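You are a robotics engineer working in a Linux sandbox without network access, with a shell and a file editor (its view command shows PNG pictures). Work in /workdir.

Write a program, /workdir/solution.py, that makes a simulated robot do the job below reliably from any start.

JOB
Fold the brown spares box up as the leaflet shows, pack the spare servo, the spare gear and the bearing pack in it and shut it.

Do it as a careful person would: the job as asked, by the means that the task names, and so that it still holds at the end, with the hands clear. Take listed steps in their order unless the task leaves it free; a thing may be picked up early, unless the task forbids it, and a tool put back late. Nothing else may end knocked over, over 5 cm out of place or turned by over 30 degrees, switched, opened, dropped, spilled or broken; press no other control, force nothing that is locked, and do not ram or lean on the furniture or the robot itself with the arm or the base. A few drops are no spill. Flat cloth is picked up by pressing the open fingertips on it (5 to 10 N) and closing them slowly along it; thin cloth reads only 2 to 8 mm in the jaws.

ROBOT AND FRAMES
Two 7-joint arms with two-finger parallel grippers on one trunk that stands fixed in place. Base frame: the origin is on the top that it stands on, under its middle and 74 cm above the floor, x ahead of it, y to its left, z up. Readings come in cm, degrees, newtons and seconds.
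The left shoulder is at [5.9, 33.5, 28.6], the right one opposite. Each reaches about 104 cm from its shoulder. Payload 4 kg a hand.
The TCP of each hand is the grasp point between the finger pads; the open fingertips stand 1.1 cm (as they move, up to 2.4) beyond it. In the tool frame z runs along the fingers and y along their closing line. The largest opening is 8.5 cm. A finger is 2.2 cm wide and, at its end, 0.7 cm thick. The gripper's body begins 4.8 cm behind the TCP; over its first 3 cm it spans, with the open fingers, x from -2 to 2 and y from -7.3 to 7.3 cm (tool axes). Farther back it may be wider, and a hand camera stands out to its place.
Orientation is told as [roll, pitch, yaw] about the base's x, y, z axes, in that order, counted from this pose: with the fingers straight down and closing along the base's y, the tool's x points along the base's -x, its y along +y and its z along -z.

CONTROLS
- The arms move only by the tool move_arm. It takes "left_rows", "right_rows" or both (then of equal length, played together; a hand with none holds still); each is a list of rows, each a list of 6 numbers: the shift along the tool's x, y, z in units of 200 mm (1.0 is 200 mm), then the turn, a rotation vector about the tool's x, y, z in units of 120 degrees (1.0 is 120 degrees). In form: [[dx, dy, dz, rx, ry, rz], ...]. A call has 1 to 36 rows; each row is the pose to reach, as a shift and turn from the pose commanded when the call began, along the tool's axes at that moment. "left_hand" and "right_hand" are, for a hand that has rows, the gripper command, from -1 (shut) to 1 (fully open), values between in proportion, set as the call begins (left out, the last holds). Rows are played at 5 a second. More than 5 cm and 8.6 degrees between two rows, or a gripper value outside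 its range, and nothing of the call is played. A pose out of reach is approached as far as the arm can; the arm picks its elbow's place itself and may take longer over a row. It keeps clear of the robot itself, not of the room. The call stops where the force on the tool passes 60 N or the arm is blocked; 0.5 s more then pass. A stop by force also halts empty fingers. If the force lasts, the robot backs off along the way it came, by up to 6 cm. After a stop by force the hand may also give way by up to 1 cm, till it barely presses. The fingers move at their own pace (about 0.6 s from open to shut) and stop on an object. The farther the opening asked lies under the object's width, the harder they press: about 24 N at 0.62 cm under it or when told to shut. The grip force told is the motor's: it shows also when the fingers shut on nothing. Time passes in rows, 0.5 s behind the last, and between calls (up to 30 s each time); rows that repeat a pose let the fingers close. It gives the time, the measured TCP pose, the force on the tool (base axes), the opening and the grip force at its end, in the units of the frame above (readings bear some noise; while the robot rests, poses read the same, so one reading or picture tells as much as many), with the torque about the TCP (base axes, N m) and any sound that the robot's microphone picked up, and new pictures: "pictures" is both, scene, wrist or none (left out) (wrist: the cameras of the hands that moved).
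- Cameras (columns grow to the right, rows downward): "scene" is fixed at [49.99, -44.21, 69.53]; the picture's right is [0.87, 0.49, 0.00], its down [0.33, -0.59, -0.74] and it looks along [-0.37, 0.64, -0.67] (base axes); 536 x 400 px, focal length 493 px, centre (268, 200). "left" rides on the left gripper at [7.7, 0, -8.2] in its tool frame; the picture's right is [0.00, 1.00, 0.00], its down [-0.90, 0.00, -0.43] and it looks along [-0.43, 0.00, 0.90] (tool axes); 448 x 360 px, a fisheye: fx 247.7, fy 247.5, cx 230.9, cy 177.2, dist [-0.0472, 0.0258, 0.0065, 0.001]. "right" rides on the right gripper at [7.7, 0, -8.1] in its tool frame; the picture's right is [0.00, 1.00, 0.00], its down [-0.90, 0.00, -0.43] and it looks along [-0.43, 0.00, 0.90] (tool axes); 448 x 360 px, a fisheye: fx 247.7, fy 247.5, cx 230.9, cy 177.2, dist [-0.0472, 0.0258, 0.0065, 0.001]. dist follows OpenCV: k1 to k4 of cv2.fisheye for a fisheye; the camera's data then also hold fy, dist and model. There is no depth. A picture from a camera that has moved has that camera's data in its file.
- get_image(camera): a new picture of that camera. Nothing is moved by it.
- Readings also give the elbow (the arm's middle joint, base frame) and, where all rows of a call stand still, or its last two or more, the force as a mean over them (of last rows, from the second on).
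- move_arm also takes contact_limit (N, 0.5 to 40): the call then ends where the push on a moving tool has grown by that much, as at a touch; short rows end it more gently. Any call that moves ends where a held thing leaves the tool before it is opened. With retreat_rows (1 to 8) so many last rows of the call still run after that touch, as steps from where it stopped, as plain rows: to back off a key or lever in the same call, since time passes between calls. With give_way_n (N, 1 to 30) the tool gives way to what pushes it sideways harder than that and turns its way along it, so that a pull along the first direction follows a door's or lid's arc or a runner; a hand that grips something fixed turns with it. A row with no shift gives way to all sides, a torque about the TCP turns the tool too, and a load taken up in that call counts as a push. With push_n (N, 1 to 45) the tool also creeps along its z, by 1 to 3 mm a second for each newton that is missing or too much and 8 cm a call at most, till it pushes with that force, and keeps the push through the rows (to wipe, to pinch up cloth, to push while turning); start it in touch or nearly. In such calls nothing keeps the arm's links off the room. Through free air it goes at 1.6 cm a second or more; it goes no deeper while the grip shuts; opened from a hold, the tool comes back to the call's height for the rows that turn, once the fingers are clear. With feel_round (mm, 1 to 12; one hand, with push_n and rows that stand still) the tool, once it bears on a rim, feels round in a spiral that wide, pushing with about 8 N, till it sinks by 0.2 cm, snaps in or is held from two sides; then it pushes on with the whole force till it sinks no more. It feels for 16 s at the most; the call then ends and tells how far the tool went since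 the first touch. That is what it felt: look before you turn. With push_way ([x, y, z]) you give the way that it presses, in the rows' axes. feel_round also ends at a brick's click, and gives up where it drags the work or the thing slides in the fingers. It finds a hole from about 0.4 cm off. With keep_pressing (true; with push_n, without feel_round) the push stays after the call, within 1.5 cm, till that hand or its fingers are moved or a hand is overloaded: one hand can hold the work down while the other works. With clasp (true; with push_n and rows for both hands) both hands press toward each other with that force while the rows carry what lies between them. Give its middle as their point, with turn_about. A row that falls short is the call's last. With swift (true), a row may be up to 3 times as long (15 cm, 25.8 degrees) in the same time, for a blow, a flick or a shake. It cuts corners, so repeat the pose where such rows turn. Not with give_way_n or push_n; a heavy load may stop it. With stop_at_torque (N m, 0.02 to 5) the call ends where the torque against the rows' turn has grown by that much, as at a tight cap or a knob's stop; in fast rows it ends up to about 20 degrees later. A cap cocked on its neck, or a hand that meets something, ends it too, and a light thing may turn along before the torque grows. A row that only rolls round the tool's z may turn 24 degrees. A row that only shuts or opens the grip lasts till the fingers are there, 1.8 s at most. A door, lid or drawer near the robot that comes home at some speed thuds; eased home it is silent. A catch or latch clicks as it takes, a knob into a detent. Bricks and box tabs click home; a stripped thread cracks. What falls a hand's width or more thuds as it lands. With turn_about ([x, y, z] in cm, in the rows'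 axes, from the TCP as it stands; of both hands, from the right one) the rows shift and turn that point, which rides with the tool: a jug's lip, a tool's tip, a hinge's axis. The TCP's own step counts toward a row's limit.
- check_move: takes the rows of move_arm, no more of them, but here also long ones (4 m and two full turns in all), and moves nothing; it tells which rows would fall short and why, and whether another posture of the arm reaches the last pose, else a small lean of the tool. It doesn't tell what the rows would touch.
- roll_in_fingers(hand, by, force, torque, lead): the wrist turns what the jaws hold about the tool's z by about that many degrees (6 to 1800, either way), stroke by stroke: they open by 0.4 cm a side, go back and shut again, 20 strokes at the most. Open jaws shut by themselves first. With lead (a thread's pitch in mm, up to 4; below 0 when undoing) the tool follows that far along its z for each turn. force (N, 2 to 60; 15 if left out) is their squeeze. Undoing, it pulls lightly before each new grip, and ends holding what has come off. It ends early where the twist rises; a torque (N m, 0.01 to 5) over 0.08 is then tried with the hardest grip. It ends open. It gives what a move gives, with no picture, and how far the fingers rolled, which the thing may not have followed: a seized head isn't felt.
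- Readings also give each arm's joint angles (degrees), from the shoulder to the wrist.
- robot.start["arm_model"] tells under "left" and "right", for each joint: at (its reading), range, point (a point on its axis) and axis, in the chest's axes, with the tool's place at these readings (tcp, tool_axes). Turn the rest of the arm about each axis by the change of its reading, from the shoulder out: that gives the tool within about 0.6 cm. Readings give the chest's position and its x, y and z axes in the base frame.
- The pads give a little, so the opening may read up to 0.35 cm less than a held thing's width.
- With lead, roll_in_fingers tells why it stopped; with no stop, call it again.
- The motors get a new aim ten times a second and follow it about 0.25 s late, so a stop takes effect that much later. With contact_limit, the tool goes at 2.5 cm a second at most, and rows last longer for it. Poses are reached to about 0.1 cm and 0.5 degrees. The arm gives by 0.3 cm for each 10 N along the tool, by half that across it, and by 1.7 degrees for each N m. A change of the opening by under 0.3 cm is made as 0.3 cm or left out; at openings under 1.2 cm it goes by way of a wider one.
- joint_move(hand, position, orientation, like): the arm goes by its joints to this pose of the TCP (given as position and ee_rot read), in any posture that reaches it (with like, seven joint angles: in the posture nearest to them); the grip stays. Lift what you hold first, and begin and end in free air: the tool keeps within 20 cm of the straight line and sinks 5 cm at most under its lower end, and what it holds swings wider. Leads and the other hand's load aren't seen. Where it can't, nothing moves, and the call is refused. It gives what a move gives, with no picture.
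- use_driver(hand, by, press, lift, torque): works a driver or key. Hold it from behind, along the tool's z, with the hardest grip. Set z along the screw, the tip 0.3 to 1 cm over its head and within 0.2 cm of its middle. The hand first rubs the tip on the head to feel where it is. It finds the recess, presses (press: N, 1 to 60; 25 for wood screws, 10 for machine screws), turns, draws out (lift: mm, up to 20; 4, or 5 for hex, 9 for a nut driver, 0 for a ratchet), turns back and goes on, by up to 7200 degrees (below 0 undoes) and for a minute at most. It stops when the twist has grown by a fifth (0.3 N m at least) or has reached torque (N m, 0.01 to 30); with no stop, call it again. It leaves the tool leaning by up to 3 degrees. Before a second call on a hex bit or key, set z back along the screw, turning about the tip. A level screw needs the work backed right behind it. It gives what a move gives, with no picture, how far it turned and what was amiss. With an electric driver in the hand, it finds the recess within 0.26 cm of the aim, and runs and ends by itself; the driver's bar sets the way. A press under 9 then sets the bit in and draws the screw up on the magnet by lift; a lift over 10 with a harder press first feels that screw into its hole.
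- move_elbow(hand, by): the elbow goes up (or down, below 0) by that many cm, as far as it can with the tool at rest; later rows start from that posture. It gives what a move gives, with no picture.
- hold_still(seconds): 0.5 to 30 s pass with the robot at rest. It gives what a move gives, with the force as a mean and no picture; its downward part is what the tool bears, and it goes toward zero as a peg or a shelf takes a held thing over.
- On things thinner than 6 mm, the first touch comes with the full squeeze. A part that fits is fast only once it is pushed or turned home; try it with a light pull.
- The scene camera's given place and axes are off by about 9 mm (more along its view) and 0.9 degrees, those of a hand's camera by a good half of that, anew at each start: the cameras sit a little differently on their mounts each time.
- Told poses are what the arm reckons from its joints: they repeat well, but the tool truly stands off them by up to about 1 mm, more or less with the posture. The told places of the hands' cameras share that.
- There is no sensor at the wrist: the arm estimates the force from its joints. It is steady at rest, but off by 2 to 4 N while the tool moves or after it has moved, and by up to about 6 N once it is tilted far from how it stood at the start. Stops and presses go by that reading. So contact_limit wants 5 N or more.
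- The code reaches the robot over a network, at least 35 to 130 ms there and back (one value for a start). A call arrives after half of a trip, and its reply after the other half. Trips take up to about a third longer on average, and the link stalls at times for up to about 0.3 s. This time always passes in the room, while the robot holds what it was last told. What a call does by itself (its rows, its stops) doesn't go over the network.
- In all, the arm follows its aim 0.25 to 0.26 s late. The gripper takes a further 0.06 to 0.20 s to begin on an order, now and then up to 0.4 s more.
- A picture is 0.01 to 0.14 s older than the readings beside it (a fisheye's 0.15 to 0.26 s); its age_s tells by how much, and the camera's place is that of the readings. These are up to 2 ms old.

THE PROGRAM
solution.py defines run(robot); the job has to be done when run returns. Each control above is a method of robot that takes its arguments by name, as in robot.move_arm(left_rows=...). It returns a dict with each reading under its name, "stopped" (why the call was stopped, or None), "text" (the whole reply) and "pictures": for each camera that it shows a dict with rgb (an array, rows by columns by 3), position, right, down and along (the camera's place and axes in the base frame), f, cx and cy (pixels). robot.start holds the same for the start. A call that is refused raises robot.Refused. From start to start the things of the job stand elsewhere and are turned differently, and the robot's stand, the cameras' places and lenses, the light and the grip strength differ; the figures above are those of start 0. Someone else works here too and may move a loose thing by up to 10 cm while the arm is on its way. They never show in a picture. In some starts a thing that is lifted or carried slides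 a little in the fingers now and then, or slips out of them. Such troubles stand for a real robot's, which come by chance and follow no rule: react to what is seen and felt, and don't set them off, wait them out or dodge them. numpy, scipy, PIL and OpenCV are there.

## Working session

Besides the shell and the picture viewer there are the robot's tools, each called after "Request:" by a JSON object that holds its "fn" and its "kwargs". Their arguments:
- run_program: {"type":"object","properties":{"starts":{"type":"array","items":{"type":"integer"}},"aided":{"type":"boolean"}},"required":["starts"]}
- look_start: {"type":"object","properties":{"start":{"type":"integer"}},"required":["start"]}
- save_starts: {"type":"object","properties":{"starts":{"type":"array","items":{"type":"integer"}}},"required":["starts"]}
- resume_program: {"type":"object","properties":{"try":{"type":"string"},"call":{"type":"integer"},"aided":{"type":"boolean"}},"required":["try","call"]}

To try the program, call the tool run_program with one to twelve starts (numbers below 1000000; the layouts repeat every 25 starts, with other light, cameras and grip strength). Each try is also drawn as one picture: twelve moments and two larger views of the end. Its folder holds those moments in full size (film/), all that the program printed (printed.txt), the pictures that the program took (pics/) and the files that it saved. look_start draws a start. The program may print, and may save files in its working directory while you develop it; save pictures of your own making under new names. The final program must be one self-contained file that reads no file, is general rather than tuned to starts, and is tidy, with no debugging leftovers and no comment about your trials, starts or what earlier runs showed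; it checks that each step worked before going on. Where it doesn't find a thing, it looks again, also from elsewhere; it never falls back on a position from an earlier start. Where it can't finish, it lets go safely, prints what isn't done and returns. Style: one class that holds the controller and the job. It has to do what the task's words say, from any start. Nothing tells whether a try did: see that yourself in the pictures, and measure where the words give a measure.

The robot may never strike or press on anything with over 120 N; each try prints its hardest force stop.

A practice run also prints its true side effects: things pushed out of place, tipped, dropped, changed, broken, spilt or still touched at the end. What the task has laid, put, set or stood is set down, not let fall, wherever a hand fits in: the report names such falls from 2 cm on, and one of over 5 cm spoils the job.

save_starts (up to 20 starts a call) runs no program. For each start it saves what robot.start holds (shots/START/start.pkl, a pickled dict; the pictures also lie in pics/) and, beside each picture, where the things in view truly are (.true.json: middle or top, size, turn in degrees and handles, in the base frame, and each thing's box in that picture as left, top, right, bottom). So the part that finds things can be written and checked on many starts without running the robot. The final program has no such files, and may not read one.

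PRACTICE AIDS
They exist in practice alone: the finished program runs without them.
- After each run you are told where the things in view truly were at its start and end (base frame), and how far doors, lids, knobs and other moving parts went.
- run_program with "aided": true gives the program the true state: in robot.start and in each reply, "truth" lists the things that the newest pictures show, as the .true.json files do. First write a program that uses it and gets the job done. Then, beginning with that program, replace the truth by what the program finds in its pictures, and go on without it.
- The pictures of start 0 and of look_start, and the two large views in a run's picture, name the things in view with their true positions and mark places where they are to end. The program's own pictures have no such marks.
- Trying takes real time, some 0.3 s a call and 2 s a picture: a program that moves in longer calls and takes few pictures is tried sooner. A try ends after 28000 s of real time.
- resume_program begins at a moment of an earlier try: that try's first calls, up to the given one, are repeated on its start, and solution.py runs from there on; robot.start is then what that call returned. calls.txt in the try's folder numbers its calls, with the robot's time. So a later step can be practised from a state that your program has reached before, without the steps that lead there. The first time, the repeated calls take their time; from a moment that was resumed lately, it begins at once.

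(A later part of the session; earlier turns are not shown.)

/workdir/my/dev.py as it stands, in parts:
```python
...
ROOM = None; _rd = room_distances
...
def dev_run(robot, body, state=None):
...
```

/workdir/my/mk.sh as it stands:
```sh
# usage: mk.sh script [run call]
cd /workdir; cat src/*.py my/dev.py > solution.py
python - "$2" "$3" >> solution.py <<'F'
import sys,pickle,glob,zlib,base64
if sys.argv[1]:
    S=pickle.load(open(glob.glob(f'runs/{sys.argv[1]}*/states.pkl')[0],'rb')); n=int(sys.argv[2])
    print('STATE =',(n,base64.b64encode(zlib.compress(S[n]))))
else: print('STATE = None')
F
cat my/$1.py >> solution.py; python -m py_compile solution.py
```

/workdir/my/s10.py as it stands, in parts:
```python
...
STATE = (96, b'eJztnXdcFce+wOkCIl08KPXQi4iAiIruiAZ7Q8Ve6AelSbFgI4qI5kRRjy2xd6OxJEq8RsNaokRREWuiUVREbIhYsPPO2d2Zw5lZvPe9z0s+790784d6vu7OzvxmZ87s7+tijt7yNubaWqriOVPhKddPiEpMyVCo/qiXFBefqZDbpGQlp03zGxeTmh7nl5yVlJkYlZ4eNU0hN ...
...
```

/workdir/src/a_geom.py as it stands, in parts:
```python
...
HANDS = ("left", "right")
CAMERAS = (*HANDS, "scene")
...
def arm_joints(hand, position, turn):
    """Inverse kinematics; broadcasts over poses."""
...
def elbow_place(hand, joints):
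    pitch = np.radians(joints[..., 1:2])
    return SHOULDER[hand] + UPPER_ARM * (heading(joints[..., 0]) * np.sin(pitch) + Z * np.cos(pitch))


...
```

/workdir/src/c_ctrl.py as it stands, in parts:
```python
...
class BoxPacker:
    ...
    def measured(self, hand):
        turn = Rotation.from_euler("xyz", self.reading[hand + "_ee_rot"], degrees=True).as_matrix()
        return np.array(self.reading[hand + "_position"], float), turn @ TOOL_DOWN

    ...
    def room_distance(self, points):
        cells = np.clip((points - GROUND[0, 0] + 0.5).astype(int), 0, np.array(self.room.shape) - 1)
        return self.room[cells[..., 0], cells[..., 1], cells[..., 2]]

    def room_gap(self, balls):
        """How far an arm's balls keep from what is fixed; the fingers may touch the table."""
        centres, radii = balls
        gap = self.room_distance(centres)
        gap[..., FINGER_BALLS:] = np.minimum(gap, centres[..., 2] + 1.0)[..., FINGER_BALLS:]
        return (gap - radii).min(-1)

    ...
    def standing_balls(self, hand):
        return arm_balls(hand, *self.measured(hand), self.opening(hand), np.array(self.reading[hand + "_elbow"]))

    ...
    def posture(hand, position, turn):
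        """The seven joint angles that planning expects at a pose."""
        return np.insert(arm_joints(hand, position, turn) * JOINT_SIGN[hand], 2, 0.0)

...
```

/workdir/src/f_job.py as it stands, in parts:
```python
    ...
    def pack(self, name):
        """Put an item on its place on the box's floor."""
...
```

```bash
cd /workdir && cat src/f_job.py src/g_end.py
```

```text
    # ----------------------------------------------------------------------------- moving things
    @staticmethod
    def has_moved(before, after, size=11.5):
        """Whether two poses of a thing differ by much; a turn counts by what it does at a distance of size."""
        return np.abs(wrap(after - before)) @ [1.0, 1.0, np.radians(size)] > 2.0

    def tow(self, entry):
        """Slide the box one leg nearer to where an entry of the plan wants it."""
        stroke = tow_stroke(self.angles)
        pinch = bool(raised_sides(self.angles))
        goal = entry.pose if pinch else np.append(entry.pose[:2], self.pose[2])
        vias = [leg.poses[-1] for leg in entry.legs[:-1] if self.has_moved(self.pose, leg.poses[-1])]
        entry.legs = self.tow_legs(self.pose, goal, self.angles, stroke, vias)
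        if entry.legs is None:
            self.make_plan()
            return
        self.clear_items()
        hand, index, poses = entry.legs[0].hand, entry.legs[0].index, entry.legs[0].poses
        places = to_world(poses, stroke.places[index, 1])
        turns = spin(Z, poses[:, 2]) @ stroke.turns[index, 1]
        self.make_room(hand, places, turns)
        self.go(hand, to_world(self.pose, stroke.places[index, 0]), turns[0], opening=stroke.openings[0])
        stayed = self.look()
        if self.has_moved(poses[0], self.pose):
            return
        (over, down), (turn, _) = self.placed(self.pose, stroke, index)
        if not stayed:
            self.make_room(hand, places, turns)
            self.go(hand, over, turn, opening=stroke.openings[0])
        if pinch:
            self.follow(hand, [over, down], turn)
            self.grip(hand, 0.0)
            if 0.12 < self.opening(hand) < 0.8:
                self.follow(hand, places[1:], turns[1:], step=1.5)
                self.pose = self.pose_held(hand, stroke, index)
            self.release(hand, stroke.openings[0])
        else:
            way = np.append(poses[-1, :2] - self.pose[:2], 0.0)
            way *= min(1.0, 13.0 / np.linalg.norm(way))
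            slip = 0.3 * way
            self.follow(hand, [over - slip / 2], turn)
            self.drag(hand, down - slip / 2, way + slip)
            self.pose = self.pose + way
        self.look()

    def drag(self, hand, place, way):
        """Press on the flat blank and slide it along the table."""
        self.follow(hand, [place + 0.7 * Z])
        self.touch(hand, -1.7 * Z)
        shifts = np.linspace(0.0 * way, way, int(np.linalg.norm(way) / 0.65) + 2)
        self.push(hand, 12.0, -Z, [*np.zeros((5, 3)), *shifts, way])
        self.let_go(hand)

    def nudge(self, name, length=7.0):
        """Push an item that no arm can grasp to where one can.  Returns False if that cannot be done either."""
        stroke, start = nudge_stroke(length), self.items[name]
        if min(self.grasp_costs(hand, name, start[None]).min() for hand in HANDS) < np.inf:
            return False
        ways = np.arange(0.0, 360.0, 15.0)
        frames, goals = start * [1, 1, 0] + ways[:, None] * Z, start + length * heading(ways)
        path = np.linspace(start, goals, 5, axis=1)[:, 2:] * [1, 1, 0] + ITEM_HEIGHT * Z
        room = np.minimum(self.room_distance(path), inside(self.table, path)).min(-1) - ITEM_RADIUS
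        room = np.minimum(room, self.loose_gap((path, np.array([ITEM_RADIUS])), besides=name))
        tolls = np.min([self.grasp_costs(hand, name, goals).min(-1) for hand in HANDS], 0)
        tolls = np.minimum(tolls, 30.0) + shortfall(room, 3.0, -2.0)
        fingers = hand_balls(to_world(frames[:, None], stroke.places[:, 1]),
                             spin(Z, ways)[:, None] @ stroke.turns[:, 1])
        tolls = tolls[:, None] + shortfall(self.loose_gap(fingers, besides=name), 1.2, -0.4)
        costs = np.array([self.reach_costs(hand, frames, stroke) for hand in HANDS]) + tolls
        if costs.min() == np.inf:
            return False
        side, way, index = np.unravel_index(np.argmin(costs), costs.shape)
        places, turns = self.placed(frames[way], stroke, index)
        if self.hover(name, HANDS[side], places[0], turns[0], 0.0):
            places += (self.items[name] - start) * [1, 1, 0]
            self.follow(HANDS[side], places, contact_limit=10.0)
            self.shift(HANDS[side], 7.0 * Z - heading(ways[way]))
            self.find_again(name)
        return True

    def find_again(self, name, cameras=CAMERAS):
        """Bring an item's pose up to date.  Returns whether the arms could stay where they are for that."""
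        seen = self.see_item(name, self.views_of(self.shoot(cameras)), sought=True)
        if not seen:
            self.seek_item(name)
        return seen

    def hover(self, name, hand, position, turn, opening):
        """Take a hand over an item and look at it closely.  Returns whether it lies where it was thought to."""
        before = self.items[name]
        self.go(hand, position, turn, opening)
        stayed = self.find_again(name, [hand])
        if self.has_moved(before, self.items[name], 5.0):
            return False
        if not stayed:
            self.go(hand, position, turn, opening)
        return True

    def pose_held(self, hand, stroke, index):
        """The box's pose, from that of the hand that pinches it."""
        position, turn = self.measured(hand)
        yaw = azimuth_of((turn @ stroke.turns[index, 1].T)[:, 0])
        return np.append((position - to_world([0, 0, yaw], stroke.places[index, 1]))[:2], yaw)

    def release(self, hand, opening):
        """Open the fingers and rise."""
        for _ in range(2):
            self.grip(hand, opening)
        self.shift(hand, 7.0 * Z)

    def carry(self, name, goals, tolls, height=0.0):
        """Pick an item up and set it down at the best of some poses.  Returns False if no arm can."""
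        stroke = self.grasps[name]
        choice = self.choose_grasp(name, goals, tolls, height)
        if choice is None:
            return False
        hand, index, goal = choice
        width = stroke.widths[index]
        (over, down), (turn, _) = self.placed(self.items[name], stroke, index)
        (above, set_down), (end_turn, _) = self.placed(goal, stroke, index)
        self.make_room(hand, np.array([over, down, above, set_down]), np.array([turn, turn, end_turn, end_turn]))
        if not self.hover(name, hand, over, turn, width + JAW_ROOM):
            return True
        (over, down), (turn, _) = self.placed(self.items[name], stroke, index)
        self.follow(hand, [over, down + 3.0 * Z], turn)
        self.touch(hand, -3.0 * Z, limit=10.0, step=0.5)
        self.grip(hand, 0.0)
        self.loads[hand] = name

        def holding():
            return 1.2 < self.opening(hand) < width + JAW_ROOM - 0.4

        if holding() and not self.shift(hand, over - down):
            try:
                self.go(hand, above + height * Z, end_turn)
            except Unfinished:
                if holding():
                    raise
        if holding():
            self.follow(hand, [self.position[hand] * [1, 1, 0] + (set_down[2] + height + 2.5) * Z])
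            self.touch(hand, -2.6 * Z, limit=8.0, step=0.3)
        self.release(hand, max(self.opening(hand), width) + 1.4)
        self.loads[hand] = None
        self.find_again(name)
        return True

    def clear_items(self):
        """Move the items that lie where the box or the hands will have to go."""
        for name in ITEMS:
            for _ in range(5):
                if name in self.packed or self.in_the_way(self.items[name][None])[0] <= 0:
                    break
                spots = self.free_spots(name)
                tolls = 0.1 * np.linalg.norm(spots[:, :2] - self.items[name][:2], axis=-1)
                if not (self.carry(name, spots, tolls) or self.nudge(name)):
                    break

    def pack(self, name):
        """Put an item on its place on the box's floor."""
        for _ in range(8):
            x, y, _ = np.abs(to_local(self.pose, self.items[name] * [1, 1, 0]))
            if x < 6.8 and y < 4.6:
                self.packed.append(name)
                return
            slot = to_world(self.pose, [*ITEMS[name].slot, 0.0])
            if not self.carry(name, slot + np.arange(0.0, 360.0, 30.0)[:, None] * Z, np.zeros(12), CARD):
                spots = self.free_spots(name)
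                reach = np.max([self.grasp_costs(hand, name, spots).min(-1) for hand in HANDS], 0)
                if not (self.carry(name, spots, reach) or self.nudge(name)):
                    self.seek_item(name)
        raise Unfinished(f"the {name} could not be packed")

    # ---------------------------------------------------------------------------------- folding
    def reach_station(self):
        """Get the box to where the next step can be done.  Returns the working hand and both variants."""
        for _ in range(14):
            self.clear_items()
            entry = self.plan[0]
            cost, *choice = self.assign(self.pose, entry.name)
            cost += self.step_room(self.pose, entry.name, self.angles)[0]
            off = np.linalg.norm(self.pose[:2] - entry.pose[:2])
            if cost < max(entry.cost + 2.5, FAIR_COST) and off < 3.0:
                entry.legs = []
                return choice
            if off < 0.7 and (abs(wrap(self.pose[2] - entry.pose[2])) < 2.0 or not raised_sides(self.angles)):
                self.make_plan()
            else:
                self.tow(entry)
        raise Unfinished("the box could not be moved to where the arms reach it")

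    def bring_hands(self, hand, i, k):
        """Bring both hands over their places for the next step.  Returns whether they got there."""
        step = self.steps[self.plan[0].name]
        moves = [(arm, *(part[0] for part in self.placed(self.pose, stroke, index)), stroke.openings[0])
                 for arm, stroke, index in ((OTHER[hand], step.hold, k), (hand, step.work, i))]
        if self.arm_gap(*moves[0]) < 2.0:
            moves.reverse()
        try:
            self.go(*moves[0])
            self.travel(*moves[1])
        except Unfinished:
            for arm in HANDS:
                self.park(arm)
            return False
        return True

    def engage(self):
        """Get the box and both hands ready for the next step.  Returns the working hand and both variants."""
        for _ in range(4):
            choice = self.reach_station()
            if self.bring_hands(*choice):
                before, stayed = self.pose, self.look()
                if not self.has_moved(before, self.pose) and (stayed or self.bring_hands(*choice)):
                    return choice
        raise Unfinished("the hands could not be brought to the box")

    def overbend(self, hand, seconds):
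        """Make up for the arm's give at the end of a swing, and stay there while the crease sets."""
        goal = self.position[hand]
        for _ in range(2):
            lag = goal - self.measured(hand)[0]
            if np.linalg.norm(lag) > 0.12 and np.linalg.norm(self.force(hand)) < 20.0:
                self.shift(hand, lag * min(1.0, 0.7 / np.linalg.norm(lag)))
        self.wait(seconds)

    def feel_edge(self, hand, place, outward, force):
        """Slide the fingers along the table until they bear on a flat panel's edge.  Returns whether they do."""
        self.follow(hand, [place - 0.15 * Z], step=0.25)
        rest, way = self.force(hand) @ outward, EDGE_GAP - 0.3
        while (place - self.measured(hand)[0]) @ outward < EDGE_GAP + 1.5:
            if self.shift(hand, -way * outward, step=0.2):
                break
            missing = force - (self.force(hand) @ outward - rest)
            if missing < 1.0:
                return True
            way = np.clip(0.035 * missing, 0.12, 0.4)
        return False

    def swing_panel(self, name, hand, places, attempt):
        """Crease a panel or an ear, then let it spring back under the fingers.  Returns whether it was swung."""
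        swing = np.array([state[name] for state in self.steps[name].work.states])
        outward = spin(Z, self.pose[2]) @ PANELS[name][2]
        if self.follow(hand, [places[1] + 0.8 * Z * (name in CREASES)], contact_limit=12.0):
            return False
        if name in CREASES and self.angles.get(name, 0.0) < 12.0:
            if not self.feel_edge(hand, places[1], outward, 14.0 + 2.0 * attempt):
                return False
            places = places + ((self.measured(hand)[0] - places[1]) @ outward + EDGE_GAP) * outward
            places += np.outer(np.interp(swing, [20, 70], [1.0, 0.0]), self.position[hand] - places[2])
            stopped = self.follow(hand, places[3:12], step=0.2) or self.follow(hand, places[12:])
        else:
            stopped = self.follow(hand, places[1:])
        if stopped and np.linalg.norm(self.position[hand] - places[-1]) > 2.0:
            return False
        self.overbend(hand, {"inner wall": 3.0, "lid flap": 0.5}.get(name, 15.0))
        self.follow(hand, places[swing > 0.4 * swing[-1]][::-2])
        self.shift(hand, (1.5 * outward if name in CREASES else 0.0) + 0.5 * Z)
        return True

    def raise_front_wall(self, hand, places):
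        """Swing the front wall up by the inner wall.  Returns whether the fingers had hold of that."""
        if self.follow(hand, places[1:2], contact_limit=12.0):
            return False
        self.grip(hand, 0.0)
        pinched = self.opening(hand) > 0.12
        if pinched:
            self.follow(hand, places[2:])
            self.wait(5.0)
            self.follow(hand, places[-1:-8:-1])
        for _ in range(2):
            self.grip(hand, 4.0)
        return pinched

    def rub_down(self, hand, lean):
        """Keep the fingers flat against the inner wall and draw it down, by friction and by the step above the pads."""
        frame = spin(Z, self.pose[2])
        for _ in range(36):
            _, squeeze, press = self.force(hand) @ frame
            position, turn = self.measured(hand)
            _, y, z = to_local(self.pose, position + TIP * turn[:, 2])
            if press > (38.0 if self.clicked else 42.0) or z < 0.9 or y < -7.6:
                return
            skew = np.clip(0.7 * (np.degrees(-turn[:, 2] @ frame[:, 1]) - lean), -1.0, 1.0)
            step = [0.0, np.clip(0.04 * (squeeze - 21.0), -0.3, 0.1), -0.28 * (squeeze > 17.0 or press > 8.0)]
            if self.shift(hand, frame @ step, turns=spin(frame @ X, skew) @ self.turn[hand], step=0.11):
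                return

    def roll_over(self, hand, places):
        """Push the front wall up and take the fingers down inside it.  Returns whether they got there.

        The inner wall may land on the ears' tips; it slides off as the fingers go on toward the front.
        """
        if self.follow(hand, places[:2]) or self.follow(hand, places[2:6], step=0.5, contact_limit=20.0):
            return False
        for x, y, z in places[6:]:
            lowest = self.position[hand][2] - (48.0 - self.force(hand)[2]) / 28.0
            self.follow(hand, [(x, y, max(z, lowest))], step=0.15)
        self.angles["inner wall"] = max(self.angles["inner wall"], 55.0)
        return self.measured(hand)[0][2] < places[-1, 2] + 1.5

    def latch_inner_wall(self, hand):
        """Roll the inner wall over the ears and rub it down.  Returns whether its tabs clicked home."""
        frame, turn = spin(Z, self.pose[2]), self.turn[hand]
        places = to_world(self.pose, on_tips((frame.T @ turn)[None], roll_path(self.angles)[0])[0])
        self.clicked = False
        if self.roll_over(hand, places):
            self.angles.update(UNLATCHED)
            for lean in (0.0, 1.0, -0.7):
                self.rub_down(hand, lean)
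                if self.clicked:
                    break
                self.shift(hand, (places[-1] - self.position[hand]) * Z, step=0.2)
            self.follow(hand, [self.measured(hand)[0] + frame @ [0.0, 0.0, 0.3]], step=0.3)
            self.follow(hand, [self.position[hand] + frame @ [0.0, 1.5, 0.3]], turn, step=0.5)
        return self.clicked

    def raise_back_wall(self, hand, places):
        """Swing the back wall up with the lid.  Returns whether the hand went all the way."""
        stopped = self.follow(hand, places[1:3], step=1.0) or self.follow(hand, places[3:])
        if not stopped:
            self.wait(15.0)
            self.follow(hand, places[:12:-1])
        self.shift(hand, spin(Z, self.pose[2]) @ [0.0, 3.0, 3.0])
        return not stopped

    def shut_lid(self, rear, paths):
        """Shut the lid with both hands.  Returns whether its flap went in and it went down."""
        front, phases, frame = OTHER[rear], self.steps["lid"].work.phases, spin(Z, self.pose[2])

        def part(hand, phase, step, **options):
            places, turns = paths[hand]
            return self.follow(hand, places[phases == phase] + drift, turns[phases == phase], step=step, **options)

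        drift = self.take_hold(front, paths[front][0][1], frame @ BRACE, 35.0)
        if drift is None:
            self.let_go(front, -frame @ BRACE)
            return False
        self.pose = self.pose + drift
        part(rear, "push", 2.0)
        self.let_go(front, -frame @ BRACE, 0.2)
        part(front, "unbrace", 2.0)
        part(front, "reach", 4.0)
        part(front, "take", 0.5)
        part(rear, "stop", 3.0)
        tucked = not part(front, "tuck", 0.3, contact_limit=18.0)
        part(front, "leave", 0.15)
        part(front, "over", 2.0)
        shut = tucked and not part(front, "press", 0.2, contact_limit=20.0)
        if shut:
            self.wait(15.0)
        self.shift(front, 3.0 * Z, step=0.3)
        self.shift(rear, frame @ [0.0, 2.0, 0.0], step=0.3)
        self.shift(front, 7.0 * Z)
        self.shift(rear, 10.0 * Z)
        return shut

    def fold_held(self, name, hand, paths, attempt):
        """Fold with one hand while the other holds the box down.  Returns whether the stroke went through."""
        for arm, (places, turns) in paths.items():
            self.follow(arm, places[:1], turns[:1])
        drift = self.take_hold(OTHER[hand], paths[OTHER[hand]][0][-1], -Z, 45.0 if name == "wall top" else 38.0)
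        through = False
        if drift is not None:
            self.pose, places = self.pose + drift, paths[hand][0] + drift
            if name == "front wall":
                through = self.raise_front_wall(hand, places)
            elif name == "wall top":
                through = self.latch_inner_wall(hand)
            elif name == "back wall":
                through = self.raise_back_wall(hand, places)
            else:
                through = self.swing_panel(name, hand, places, attempt)
            height = max(self.position[hand][2] + 4.0, 9.5)
            self.follow(hand, [np.append(place[:2], height) for place in (self.position[hand], places[0])])
        self.let_go(OTHER[hand])
        return through

    def fold_next(self, attempt):
        """Try the next step of the plan once.  Returns its name and whether it worked."""
        hand, i, k = self.engage()
        name = self.plan[0].name
        step = self.steps[name]
        paths = {hand: self.placed(self.pose, step.work, i), OTHER[hand]: self.placed(self.pose, step.hold, k)}
        step.work.cost[i] += 1.5                # another try had better go about it differently
        step.hold.cost[k] += 1.0
        through = self.shut_lid(hand, paths) if name == "lid" else self.fold_held(name, hand, paths, attempt)
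        return name, self.check_step(name, through)

    def check_step(self, name, through):
        """See whether a step has worked; look again closely unless its stroke went through and it seems so."""
        def enough():
            return all(self.angles[crease] >= least for crease, least in ENOUGH[name].items())

        before = self.angles
        self.look(name, through)
        if not (through and enough()):
            likely, shots = through or enough(), self.close_shots(name)
            self.angles = before
            self.look(name, likely, shots)
        return enough()

    # ---------------------------------------------------------------------------------- the job
    def do_job(self):
        """Look round, plan, and work through the plan."""
        self.survey()
        self.make_plan()
        self.reach_station()
        self.study_blank()
        self.do_steps()

    def do_steps(self):
        """Fold step by step, trying each up to four times, and pack the items before the lid is shut."""
        attempt = 0
        while self.plan:
            if self.plan[0].name == "lid":
                self.reach_station()
                for name in ITEMS:
                    if name not in self.packed:
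                        self.pack(name)
            name, worked = self.fold_next(attempt)
            attempt = 0 if worked else attempt + 1
            if worked:
                self.done.append(self.plan.pop(0).name)
            elif attempt == 4:
                raise Unfinished(f"the {name} did not stay folded")
        for hand in HANDS:
            self.park(hand)

    def withdraw(self):
        """Set down what is carried, let go of the card, and lift the hands off."""
        for hand in HANDS:
            self.resync(hand)
            if self.loads[hand]:
                self.touch(hand, (1.5 - self.position[hand][2]) * Z, limit=8.0, step=0.5)
            if self.loads[hand] or 0.12 < self.opening(hand) < 0.8:
                self.grip(hand, min(self.opening(hand) + 1.5, 8.5))
        for hand in sorted(HANDS, key=lambda hand: -self.position[hand][2]):
            self.shift(hand, max(18.0 - self.position[hand][2], 0.0) * Z, contact_limit=15.0)

    def run(self):
        try:
            self.do_job()
        except Exception as trouble:            # whatever stops the job, the hands must let go safely
            unfolded = [f"fold the {name}" for stage in remaining(STAGES, self.done) for name in stage]
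            unpacked = [f"pack the {name}" for name in ITEMS if name not in self.packed]
            print(f"Stopped: {trouble}.  Not done: {', '.join(unfolded + unpacked) or 'clear the hands'}.")
            self.withdraw()
        else:
            print("The box is folded, packed and shut.")


def run(robot):
    BoxPacker(robot).run()
```

```bash
cd /workdir && cat my/dev.py | head -150; cat my/jv.py; ls runs/105_start216 | head -20
```

```text
# ---- dev only
import pickle, time, base64, zlib, traceback
np.set_printoptions(suppress=True, linewidth=200, precision=1)
USE_TRUTH = False
REC = []; LOG = []; _print = print
def print(*a): LOG.append(' '.join(map(str, a)))
def gapinfo(o):
    B = []
    for h in HANDS:
        R = Rotation.from_euler('xyz', o[h + '_ee_rot'], degrees=True).as_matrix() @ TOOL_DOWN; p = np.array(o[h + '_position'])
        B.append((arm_balls(h, p, R, o[h + '_opening'], np.array(o[h + '_elbow'])), arm_balls(h, p, R, o[h + '_opening'])))
    g = cdist(B[0][0][0], B[1][0][0]) - B[0][0][1][:, None] - B[1][0][1]; i, j = np.unravel_index(np.argmin(g), g.shape)
    return f'gap {g.min():.1f} balls {i} {j} model {ball_gap(B[0][1], B[1][1]):.1f} j3 {o["left_joint angles"][2]} {o["right_joint angles"][2]}'
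class Spy:
    def __init__(s, robot):
        s._r = robot; s.start = robot.start; s.Refused = robot.Refused; s.n = 0; s.T = {}; s.fresh = set(); s.note(robot.start)
    def note(s, o):
        for t in o.get('truth', []): s.T[t['name']] = t; s.fresh.add(t['name'])
    def __getattr__(s, k):
        f = getattr(s._r, k)
        def g(**a):
            s.n += 1; o = f(**a); s.note(o); t = o.get('text', '')
            for l in t.split('\n'):
                if 'heard' in l: print('   ', s.n, l[:100])
                if 'out of reach' in l and k != 'move_elbow': print('   ', s.n, 'SHORT', l[:200])
            st = o.get('stopped')
            if 'other arm' in t and k != 'check_move': print('    NOTE', gapinfo(o))
            if st and 'as was asked' not in st: print('   ', s.n, 'STOP', st[:150])
            return o
        return g
    def box(s):
        t = s.T.get('brown spares box')
        if t is None: return None, {}
        return np.array([*t['centre'][:2], t['yaw']]), {n[17:]: t['now'] for n, t in s.T.items() if 'now' in t and n in s.fresh and n.startswith('brown')}
def short(n): return ''.join(x[0] for x in n.split()) if ' ' in n else n
def wrapm(name, fn):
    old = getattr(BoxPacker, name); setattr(BoxPacker, name, lambda s, *a, **k: fn(old, s, *a, **k))
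def _shoot(old, s, *a, **k):
    if not getattr(s, 'closing', 0): s.robot.fresh = set()
    out = old(s, *a, **k); s.shots = out
    if len(out) == 3: s.first = out
    return out
wrapm('shoot', _shoot)
def _look(old, s, step=None, likely=True, shots=None):
    prior = (s.pose.copy(), dict(s.angles)); names = ENOUGH.get(step, ()); n0 = s.robot.n
    if shots: s.first = shots; print('  NOTE close', [c for c, _, _ in shots])
    try: stayed = old(s, step, likely, shots)
    finally:
        p, A = s.robot.box()
        REC.append(dict(shots=[(c, {**q, 'rgb': cv2.imencode('.jpg', q['rgb'], [1, 97])[1]}, b) for c, q, b in s.first], prior=prior, step=step, truth=(p, A), gains=s.gains, mounts=dict(s.mounts), table=s.table,
                        items={n: s.robot.T.get(n) for n in ITEMS}, n=s.robot.n, close=bool(shots)))
    if not likely: print('  NOTE unlikely')
    if s.has_moved(prior[0], s.pose): print('  NOTE box moved', s.robot.n, prior[0], s.pose)
    if s.robot.n > n0 + 4: print('  NOTE look took', s.robot.n - n0, 'calls')
    if p is not None:
        d = wrap(s.pose - p)
        if step or np.abs(d) @ [1, 1, .2] > 0.5:
            print('  look', s.robot.n, p, 'err', d.round(2).tolist(), s.robot.T['brown spares box']['tilt'] or '', {short(k): (round(float(s.angles.get(k, 0))), round(v)) for k, v in A.items() if k in names or abs(v - s.angles.get(k, 0)) > 9})
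    elif step: print('  look', s.robot.n, s.pose, {short(k): round(float(s.angles.get(k, 0))) for k in names})
    return stayed
wrapm('look', _look)
def _cal(old, s, views):
    ok = old(s, views); p, _ = s.robot.box()
    if not ok or p is not None and np.abs(wrap(s.pose - p)) @ [1, 1, .2] > 0.6: print('  calibrate', ok, s.pose, p)
    return ok
wrapm('calibrate', _cal)
def _plan(old, s):
    t = time.time(); old(s); o = ''; last = None
    for p in s.plan:
        if last is None or (p.pose != last).any(): o += f' | {p.pose.round()}'
        last = p.pose; o += f" {short(p.name)}:{p.cost:.0f}"
    print('plan', s.pose.round(), f'{time.time() - t:.0f}s', o)
wrapm('make_plan', _plan)
def _tow(old, s, goal):
    a = s.pose; old(s, goal); print('  tow', s.robot.n, a.round(), '->', s.pose, 'goal', goal.pose.round())
wrapm('tow', _tow)
def _carry(old, s, name, *a):
    p = s.items[name]; r = old(s, name, *a); t = s.robot.T.get(name)
    print('  carry', s.robot.n, name, p.round(), '->', s.items[name], r, t and (t['centre'], t['tilt'])); return r
wrapm('carry', _carry)
KEYS = ('gains', 'mounts', 'table', 'pose', 'angles', 'items', 'packed', 'done', 'plan')
STATES = {}
def keep(s):
    STATES[s.robot.n + getattr(s, 'n0', 0)] = pickle.dumps(({k: getattr(s, k) for k in KEYS}, ROOM, s.position, s.turn))
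def _fold(old, s, attempt):
    keep(s); print(f'== {s.robot.n + getattr(s, "n0", 0)} {s.plan[0].name} t={s.reading["t"]:.0f}'); r = old(s, attempt)
    if not r[1]: print('  FAILED', r[0])
    return r
def _engage(old, s):
    hand, i, k = old(s); st = s.steps[s.plan[0].name]; f = lambda v: ' '.join(f'{x:.1f}' for x in v)
    print('  by', hand, 'x', f(st.work.turns[i, 0][:, 0]), 'z', f(st.work.turns[i, 0][:, 2]), 'hold', f(st.hold.places[k, -1]), 'z', f(st.hold.turns[k, 0][:, 2])); return hand, i, k
wrapm('engage', _engage)
wrapm('fold_next', _fold)
def _pack(old, s, name):
    keep(s); print(f'== {s.robot.n + getattr(s, "n0", 0)} pack {name}'); return old(s, name)
wrapm('pack', _pack)
def _over(old, s, hand, seconds):
    old(s, hand, seconds)
    if VERBOSE: print('  top', hand, s.force(hand))
wrapm('overbend', _over)
VERBOSE = False
ROOM = None; _rd = room_distances
def room_distances(*a):
    global ROOM
    ROOM = a; return _rd(*a)
def dev_run(robot, body, state=None):
    global ROOM
    b = BoxPacker(Spy(robot)); t0 = time.time()
    if state:
        b.n0, blob = state; d, ROOM, b.position, b.turn = pickle.loads(zlib.decompress(base64.b64decode(blob))); b.__dict__.update(d); b.room = _rd(*ROOM)
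    try: body(b); print('FINISHED'); _print('FINISHED')
    except Exception as e:
        print('UNFINISHED', repr(e), b.robot.n, [f'{f.name}:{f.lineno}' for f in traceback.extract_tb(e.__traceback__) if f.name[0] not in '<_'][2:]); _print(LOG[-1][:300])
    finally:
        print(f't={b.reading["t"]:.0f} calls={b.robot.n} real={time.time() - t0:.0f}')
        open('log.txt', 'w').write('\n'.join(LOG) + '\n'); pickle.dump(REC, open('rec.pkl', 'wb')); pickle.dump(STATES, open('states.pkl', 'wb'))
def rd(s, h, tag='', cams=()):
    u = spin(Z, s.pose[2]); p, R = s.measured(h); s.robot.fresh = set()
    for c in cams: s.robot.get_image(camera=c)
    q, A = s.robot.box(); o = ''
    if cams:
        o = f"box {to_local(s.pose, [*q[:2], 0])[:2].round(1).tolist()} " + str({short(k): round(v) for k, v in A.items() if abs(v - s.seen.get(k, -9)) > 1.5 and (k in s.seen or abs(v) > 2)}).replace("'", '')
        s.seen.update({k: v for k, v in A.items() if abs(v - s.seen.get(k, -9)) > 1.5})
    print(tag, 'tip', to_local(s.pose, p + TIP * R[:, 2]).round(2).tolist(), 'lag', ((s.position[h] - p) @ u).round(2).tolist(), 'F', s.force(h) @ u, o)
BoxPacker.seen = {}
def _feel(old, s, hand, place, outward, force):
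    r = old(s, hand, place, outward, force); p = s.measured(hand)[0]
    e = float((p - place) @ outward + EDGE_GAP)
    print('  edge', r, round(e, 2), 'lag', round(float((p - s.position[hand]) @ outward), 2), 'z', round(float((p - place)[2]), 2), 'F', round(float(s.force(hand) @ outward), 1), round(float(s.force(hand)[2]), 1), 'NOTE' if abs(e) > 0.7 or not r else ''); return r
wrapm('feel_edge', _feel)
def _hold(old, s, hand, place, way, force):
    r = old(s, hand, place, way, force); u = spin(Z, s.pose[2]); o = ''
    if HOLDLOG:
        s.robot.get_image(camera='scene'); q, _ = s.robot.box()
        if q is not None: o = f'box {to_local(s.pose, [*q[:2], 0])[:2].round(2).tolist()} {wrap(q[2] - s.pose[2]):.1f}'
    print('  hold', 'NOTE none' if r is None else (r @ u)[:2].round(2).tolist(), s.force(hand) @ u, o); return r
wrapm('take_hold', _hold)
HOLDLOG = False
def _nudge(old, s, name):
    p = s.items[name]; r = old(s, name); t = s.robot.T.get(name)
    print('  NOTE nudge', s.robot.n, name, p.round(), '->', s.items[name], r, t and (t['centre'], t['tilt'])); return r
wrapm('nudge', _nudge)
def _seek(old, s, name):
    print('  NOTE seek', s.robot.n, name); old(s, name)
wrapm('seek_item', _seek)
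def _roll(old, s, hand, places):
    s.peak = 0; r = old(s, hand, places); print('  roll', r, 'peak', round(s.peak), 'NOTE' if s.peak > 25 or not r else ''); return r
wrapm('roll_over', _roll)
def run(robot): dev_run(robot, BoxPacker.do_steps if STATE else BoxPacker.do_job, STATE)
calls.txt
film
film.png
log.txt
pics
printed.txt
rec.pkl
solution.py
states.pkl
```

```bash
cd /workdir && cat > my/z1.py <<'F'
def body(s):
    def show(tag):
        r = s.reading
        for h in HANDS:
            p, R = s.measured(h); b = s.standing_balls(h)
            _print(tag, h, p, 'J', r[h + '_joint angles'], 'plan', s.posture(h, p, R), 'elbow', r[h + '_elbow'], elbow_place(h, arm_joints(h, p, R)), 'room', s.room_gap(b), (s.room_distance(b[0]) - b[1])[-10:])
    old = s.play
    def play(hand, poses, *a, **k):
        poses = list(poses); _print('play', hand, [p.round().tolist() for p, _ in poses][:14])
        r = old(hand, poses, *a, **k); _print('->', r); show(' '); return r
    s.play = play
    _print('leaflet', ROOM); show('start')
    try: s.pack('spare servo')
    finally:
        for c in CAMERAS: s.robot.get_image(camera=c)
def run(robot): dev_run(robot, body, STATE)
F
sh my/mk.sh z1 105_start216 676 && echo ok
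```

```text
ok
```

Request:
{"fn": "resume_program", "kwargs": {"try": "105_start216", "call": 676, "aided": true}}

```text
start 216: the program ran to its end; ended at 1132 s after 8 calls; force stops 0; side effects: none; picture: runs/106_start216/film.png
truly, at the start (base frame, cm): brown spares box middle [27.2, 38.5, 0.2], turned 151.0 degrees; spare servo middle [31.5, 63.1, 1.0], turned 170.0 degrees; brown spares box inside top [27.1, 38.4, 0.3], turned 151.0 degrees; spare gear middle [46.9, 57.7, 1.0], turned -30.0 degrees; bearing pack middle [12.6, 7.8, 1.1], turned 143.0 degrees; box leaflet middle [31.6, -3.4, 13.3], turned -150.0 degrees; brown spares box inner wall middle [34.8, 52.0, 0.2], turned to 0.0 degrees (shut 90.0, open 0.0); brown spares box wall top middle [33.5, 49.7, 0.2], turned to -0.0 degrees (shut 90.0, open 0.0); brown spares box front wall middle [32.1, 47.3, 0.2], turned to -0.0 degrees (shut 90.0, open 0.0); brown spares box left front ear middle [42.7, 41.6, 0.2], turned to -0.0 degrees (shut 90.0, open 0.0); brown spares box left lid wing middle [27.1, 15.7, 0.2], turned to 0.0 degrees (shut 90.0, open 0.0); brown spares box right front ear middle [21.7, 53.3, 0.2], turned to -0.0 degrees (shut 90.0, open 0.0); brown spares box left back ear middle [32.8, 23.9, 0.2], turned to 0.0 degrees (shut 90.0, open 0.0); brown spares box left side middle [37.7, 32.6, 0.2], turned to 0.0 degrees (shut 90.0, open 0.0); brown spares box lid flap middle [13.2, 13.4, 0.2], turned to 0.0 degrees (shut 90.0, open 0.0); brown spares box lid middle [17.6, 21.4, 0.2], turned to 0.0 degrees (shut 90.0, open 0.0)
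truly, at the end (base frame, cm): brown spares box middle [27.8, 24.4, 0.2], turned -44.0 degrees; spare servo middle [38.2, 70.4, 1.0], turned -119.0 degrees; brown spares box inside top [27.9, 24.6, 0.3], turned -44.0 degrees; spare gear middle [50.2, 62.1, 1.0], turned -29.0 degrees; bearing pack middle [-5.9, 14.1, 1.1], turned 120.0 degrees; brown spares box wall top middle [22.7, 19.2, 5.0], turned to 89.5 degrees (shut 90.0, open 0.0); brown spares box inner wall middle [22.9, 19.5, 2.6], turned to 89.6 degrees (shut 90.0, open 0.0); brown spares box front wall middle [22.4, 19.0, 2.6], turned to 89.4 degrees (shut 90.0, open 0.0); brown spares box right front ear middle [27.5, 14.5, 2.5], turned to 89.6 degrees (shut 90.0, open 0.0); brown spares box left side middle [20.9, 31.2, 2.6], turned to 90.2 degrees (shut 90.0, open 0.0); brown spares box right side middle [34.7, 17.7, 2.6], turned to 90.3 degrees (shut 90.0, open 0.0); brown spares box left back ear middle [27.9, 34.5, 2.5], turned to 90.9 degrees (shut 90.0, open 0.0); brown spares box right back ear middle [37.9, 24.8, 2.5], turned to 90.9 degrees (shut 90.0, open 0.0); brown spares box back wall middle [34.5, 31.3, 1.6], turned to 35.7 degrees (shut 90.0, open 0.0); brown spares box lid middle [39.6, 36.4, 7.8], turned to 7.1 degrees (shut 90.0, open 0.0); brown spares box left lid wing middle [32.4, 42.1, 9.4], turned to 95.0 degrees (shut 90.0, open 0.0)
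truly, parts that move: brown spares box inner wall turns from 90 (shut) to 0 (open) degrees: 0 at the start, 0 to 135.3 on the way, 89.6 at the end; brown spares box wall top turns from 90 (shut) to 0 (open) degrees: -0 at the start, -1.3 to 92 on the way, 89.5 at the end; brown spares box front wall turns from 90 (shut) to 0 (open) degrees: -0 at the start, -0 to 93.4 on the way, 89.4 at the end; brown spares box left front ear turns from 90 (shut) to 0 (open) degrees: -0 at the start, -3.4 to 157.5 on the way, 89.6 at the end; brown spares box left lid wing turns from 90 (shut) to 0 (open) degrees: 0 at the start, 0 to 158.6 on the way, 95 at the end; brown spares box right front ear turns from 90 (shut) to 0 (open) degrees: -0 at the start, -9.1 to 157.6 on the way, 89.6 at the end; brown spares box left back ear turns from 90 (shut) to 0 (open) degrees: 0 at the start, -3.3 to 153.5 on the way, 90.9 at the end; brown spares box left side turns from 90 (shut) to 0 (open) degrees: 0 at the start, 0 to 135.3 on the way, 90.2 at the end
 12.7  8.6  4.4 -1.1  1.2  3.3  5.4  4.7]
play left [[49.0, 51.0, 24.0], [46.0, 55.0, 25.0], [44.0, 58.0, 25.0], [41.0, 61.0, 26.0], [38.0, 64.0, 26.0], [35.0, 67.0, 27.0], [31.0, 69.0, 27.0], [28.0, 71.0, 28.0], [24.0, 72.0, 29.0], [20.0, 73.0, 29.0], [16.0, 74.0, 30.0], [13.0, 74.0, 30.0]]
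-> None
  left [13.5 74.5 29.9] J [-69.3, 16.3, 14.5, 89.1, -4.4, 75.2, 5.0] plan [-79.9  16.3   0.   88.7  -0.2  75.    0.5] elbow [9.69, 44.4, 68.92] [ 8.1 44.6 69. ] room 4.194519805908203 [42.6 39.3 35.8 33.9 31.8 30.5 24.2 17.9 11.5  4.2]
  right [27.  23.3 11.6] J [26.1, 51.5, -53.7, 106.1, -100.7, -16.7, -41.6] plan [ 59.3  37.7   0.  107.3 -82.   20.4 -76.6] elbow [35.59, -19.31, 55.21] [ 19.1 -10.9  61.9] room -1.0502524375915527 [12.5 10.5 12.7  8.6  4.4 -1.1  1.2  3.3  5.4  4.7]
play left [[13.0, 74.0, 30.0]]
-> None
  left [13.2 74.4 30. ] J [-69.2, 15.9, 14.8, 89.3, -4.1, 75.2, 4.2] plan [-80.1  15.9   0.   89.    0.   75.   -0.2] elbow [9.6, 44.1, 69.0] [ 8.  44.4 69. ] room 4.194519805908203 [41.8 39.2 35.8 33.9 31.8 30.5 24.9 17.8 11.5  4.2]
  right [27.2 23.3 11.5] J [33.6, 45.0, -39.1, 106.3, -133.4, -6.3, -14.3] plan [ 59.1  37.8   0.  107.3 -81.9  20.4 -76.8] elbow [30.91, -17.2, 58.59] [ 19.2 -10.9  61.9] room 3.8994951248168945 [12.5 11.4 13.7 12.2  8.6  3.9  5.4  6.8  7.5  4.3]
play right [[27.0, 23.0, 13.0], [26.0, 23.0, 15.0], [26.0, 23.0, 17.0], [26.0, 22.0, 18.0], [25.0, 22.0, 19.0], [25.0, 21.0, 21.0], [25.0, 20.0, 22.0], [25.0, 19.0, 23.0], [25.0, 17.0, 24.0], [25.0, 16.0, 25.0], [25.0, 14.0, 25.0], [25.0, 12.0, 26.0], [25.0, 11.0, 27.0], [26.0, 9.0, 27.0]]
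-> stopped in row 4 (right hand): the arm was blocked (upper arm on something outside); the commanded pose is now the measured one
  left [13.2 74.3 30. ] J [-69.2, 15.9, 14.8, 89.4, -4.1, 75.2, 4.2] plan [-80.1  15.9   0.   89.    0.   75.   -0.2] elbow [9.6, 44.1, 69.0] [ 8.  44.4 69. ] room 4.194519805908203 [41.8 39.2 35.8 33.9 31.8 30.5 24.9 17.8 11.5  4.2]
  right [26.4 23.2 15.1] J [24.8, 46.7, -52.4, 105.3, -131.1, -13.2, 1.1] plan [ 57.7  34.2   0.  106.5 -74.   25.5 -69.9] elbow [33.81, -20.99, 57.78] [ 18.6 -13.   63.4] room -1.0502524375915527 [12.8 11.7 12.9  8.6  4.4 -1.1  1.9  3.3  5.4  4.3]
UNFINISHED Unfinished('the right arm was stopped on its way (stopped in row 4 (right hand): the arm was blocked (upper arm on something outside); the commanded pose is now the measured one)') 8 ['pack:1889', 'carry:1844', 'make_room:1382', 'park:1376', 'stand_off:1368', 'travel:1354']
```

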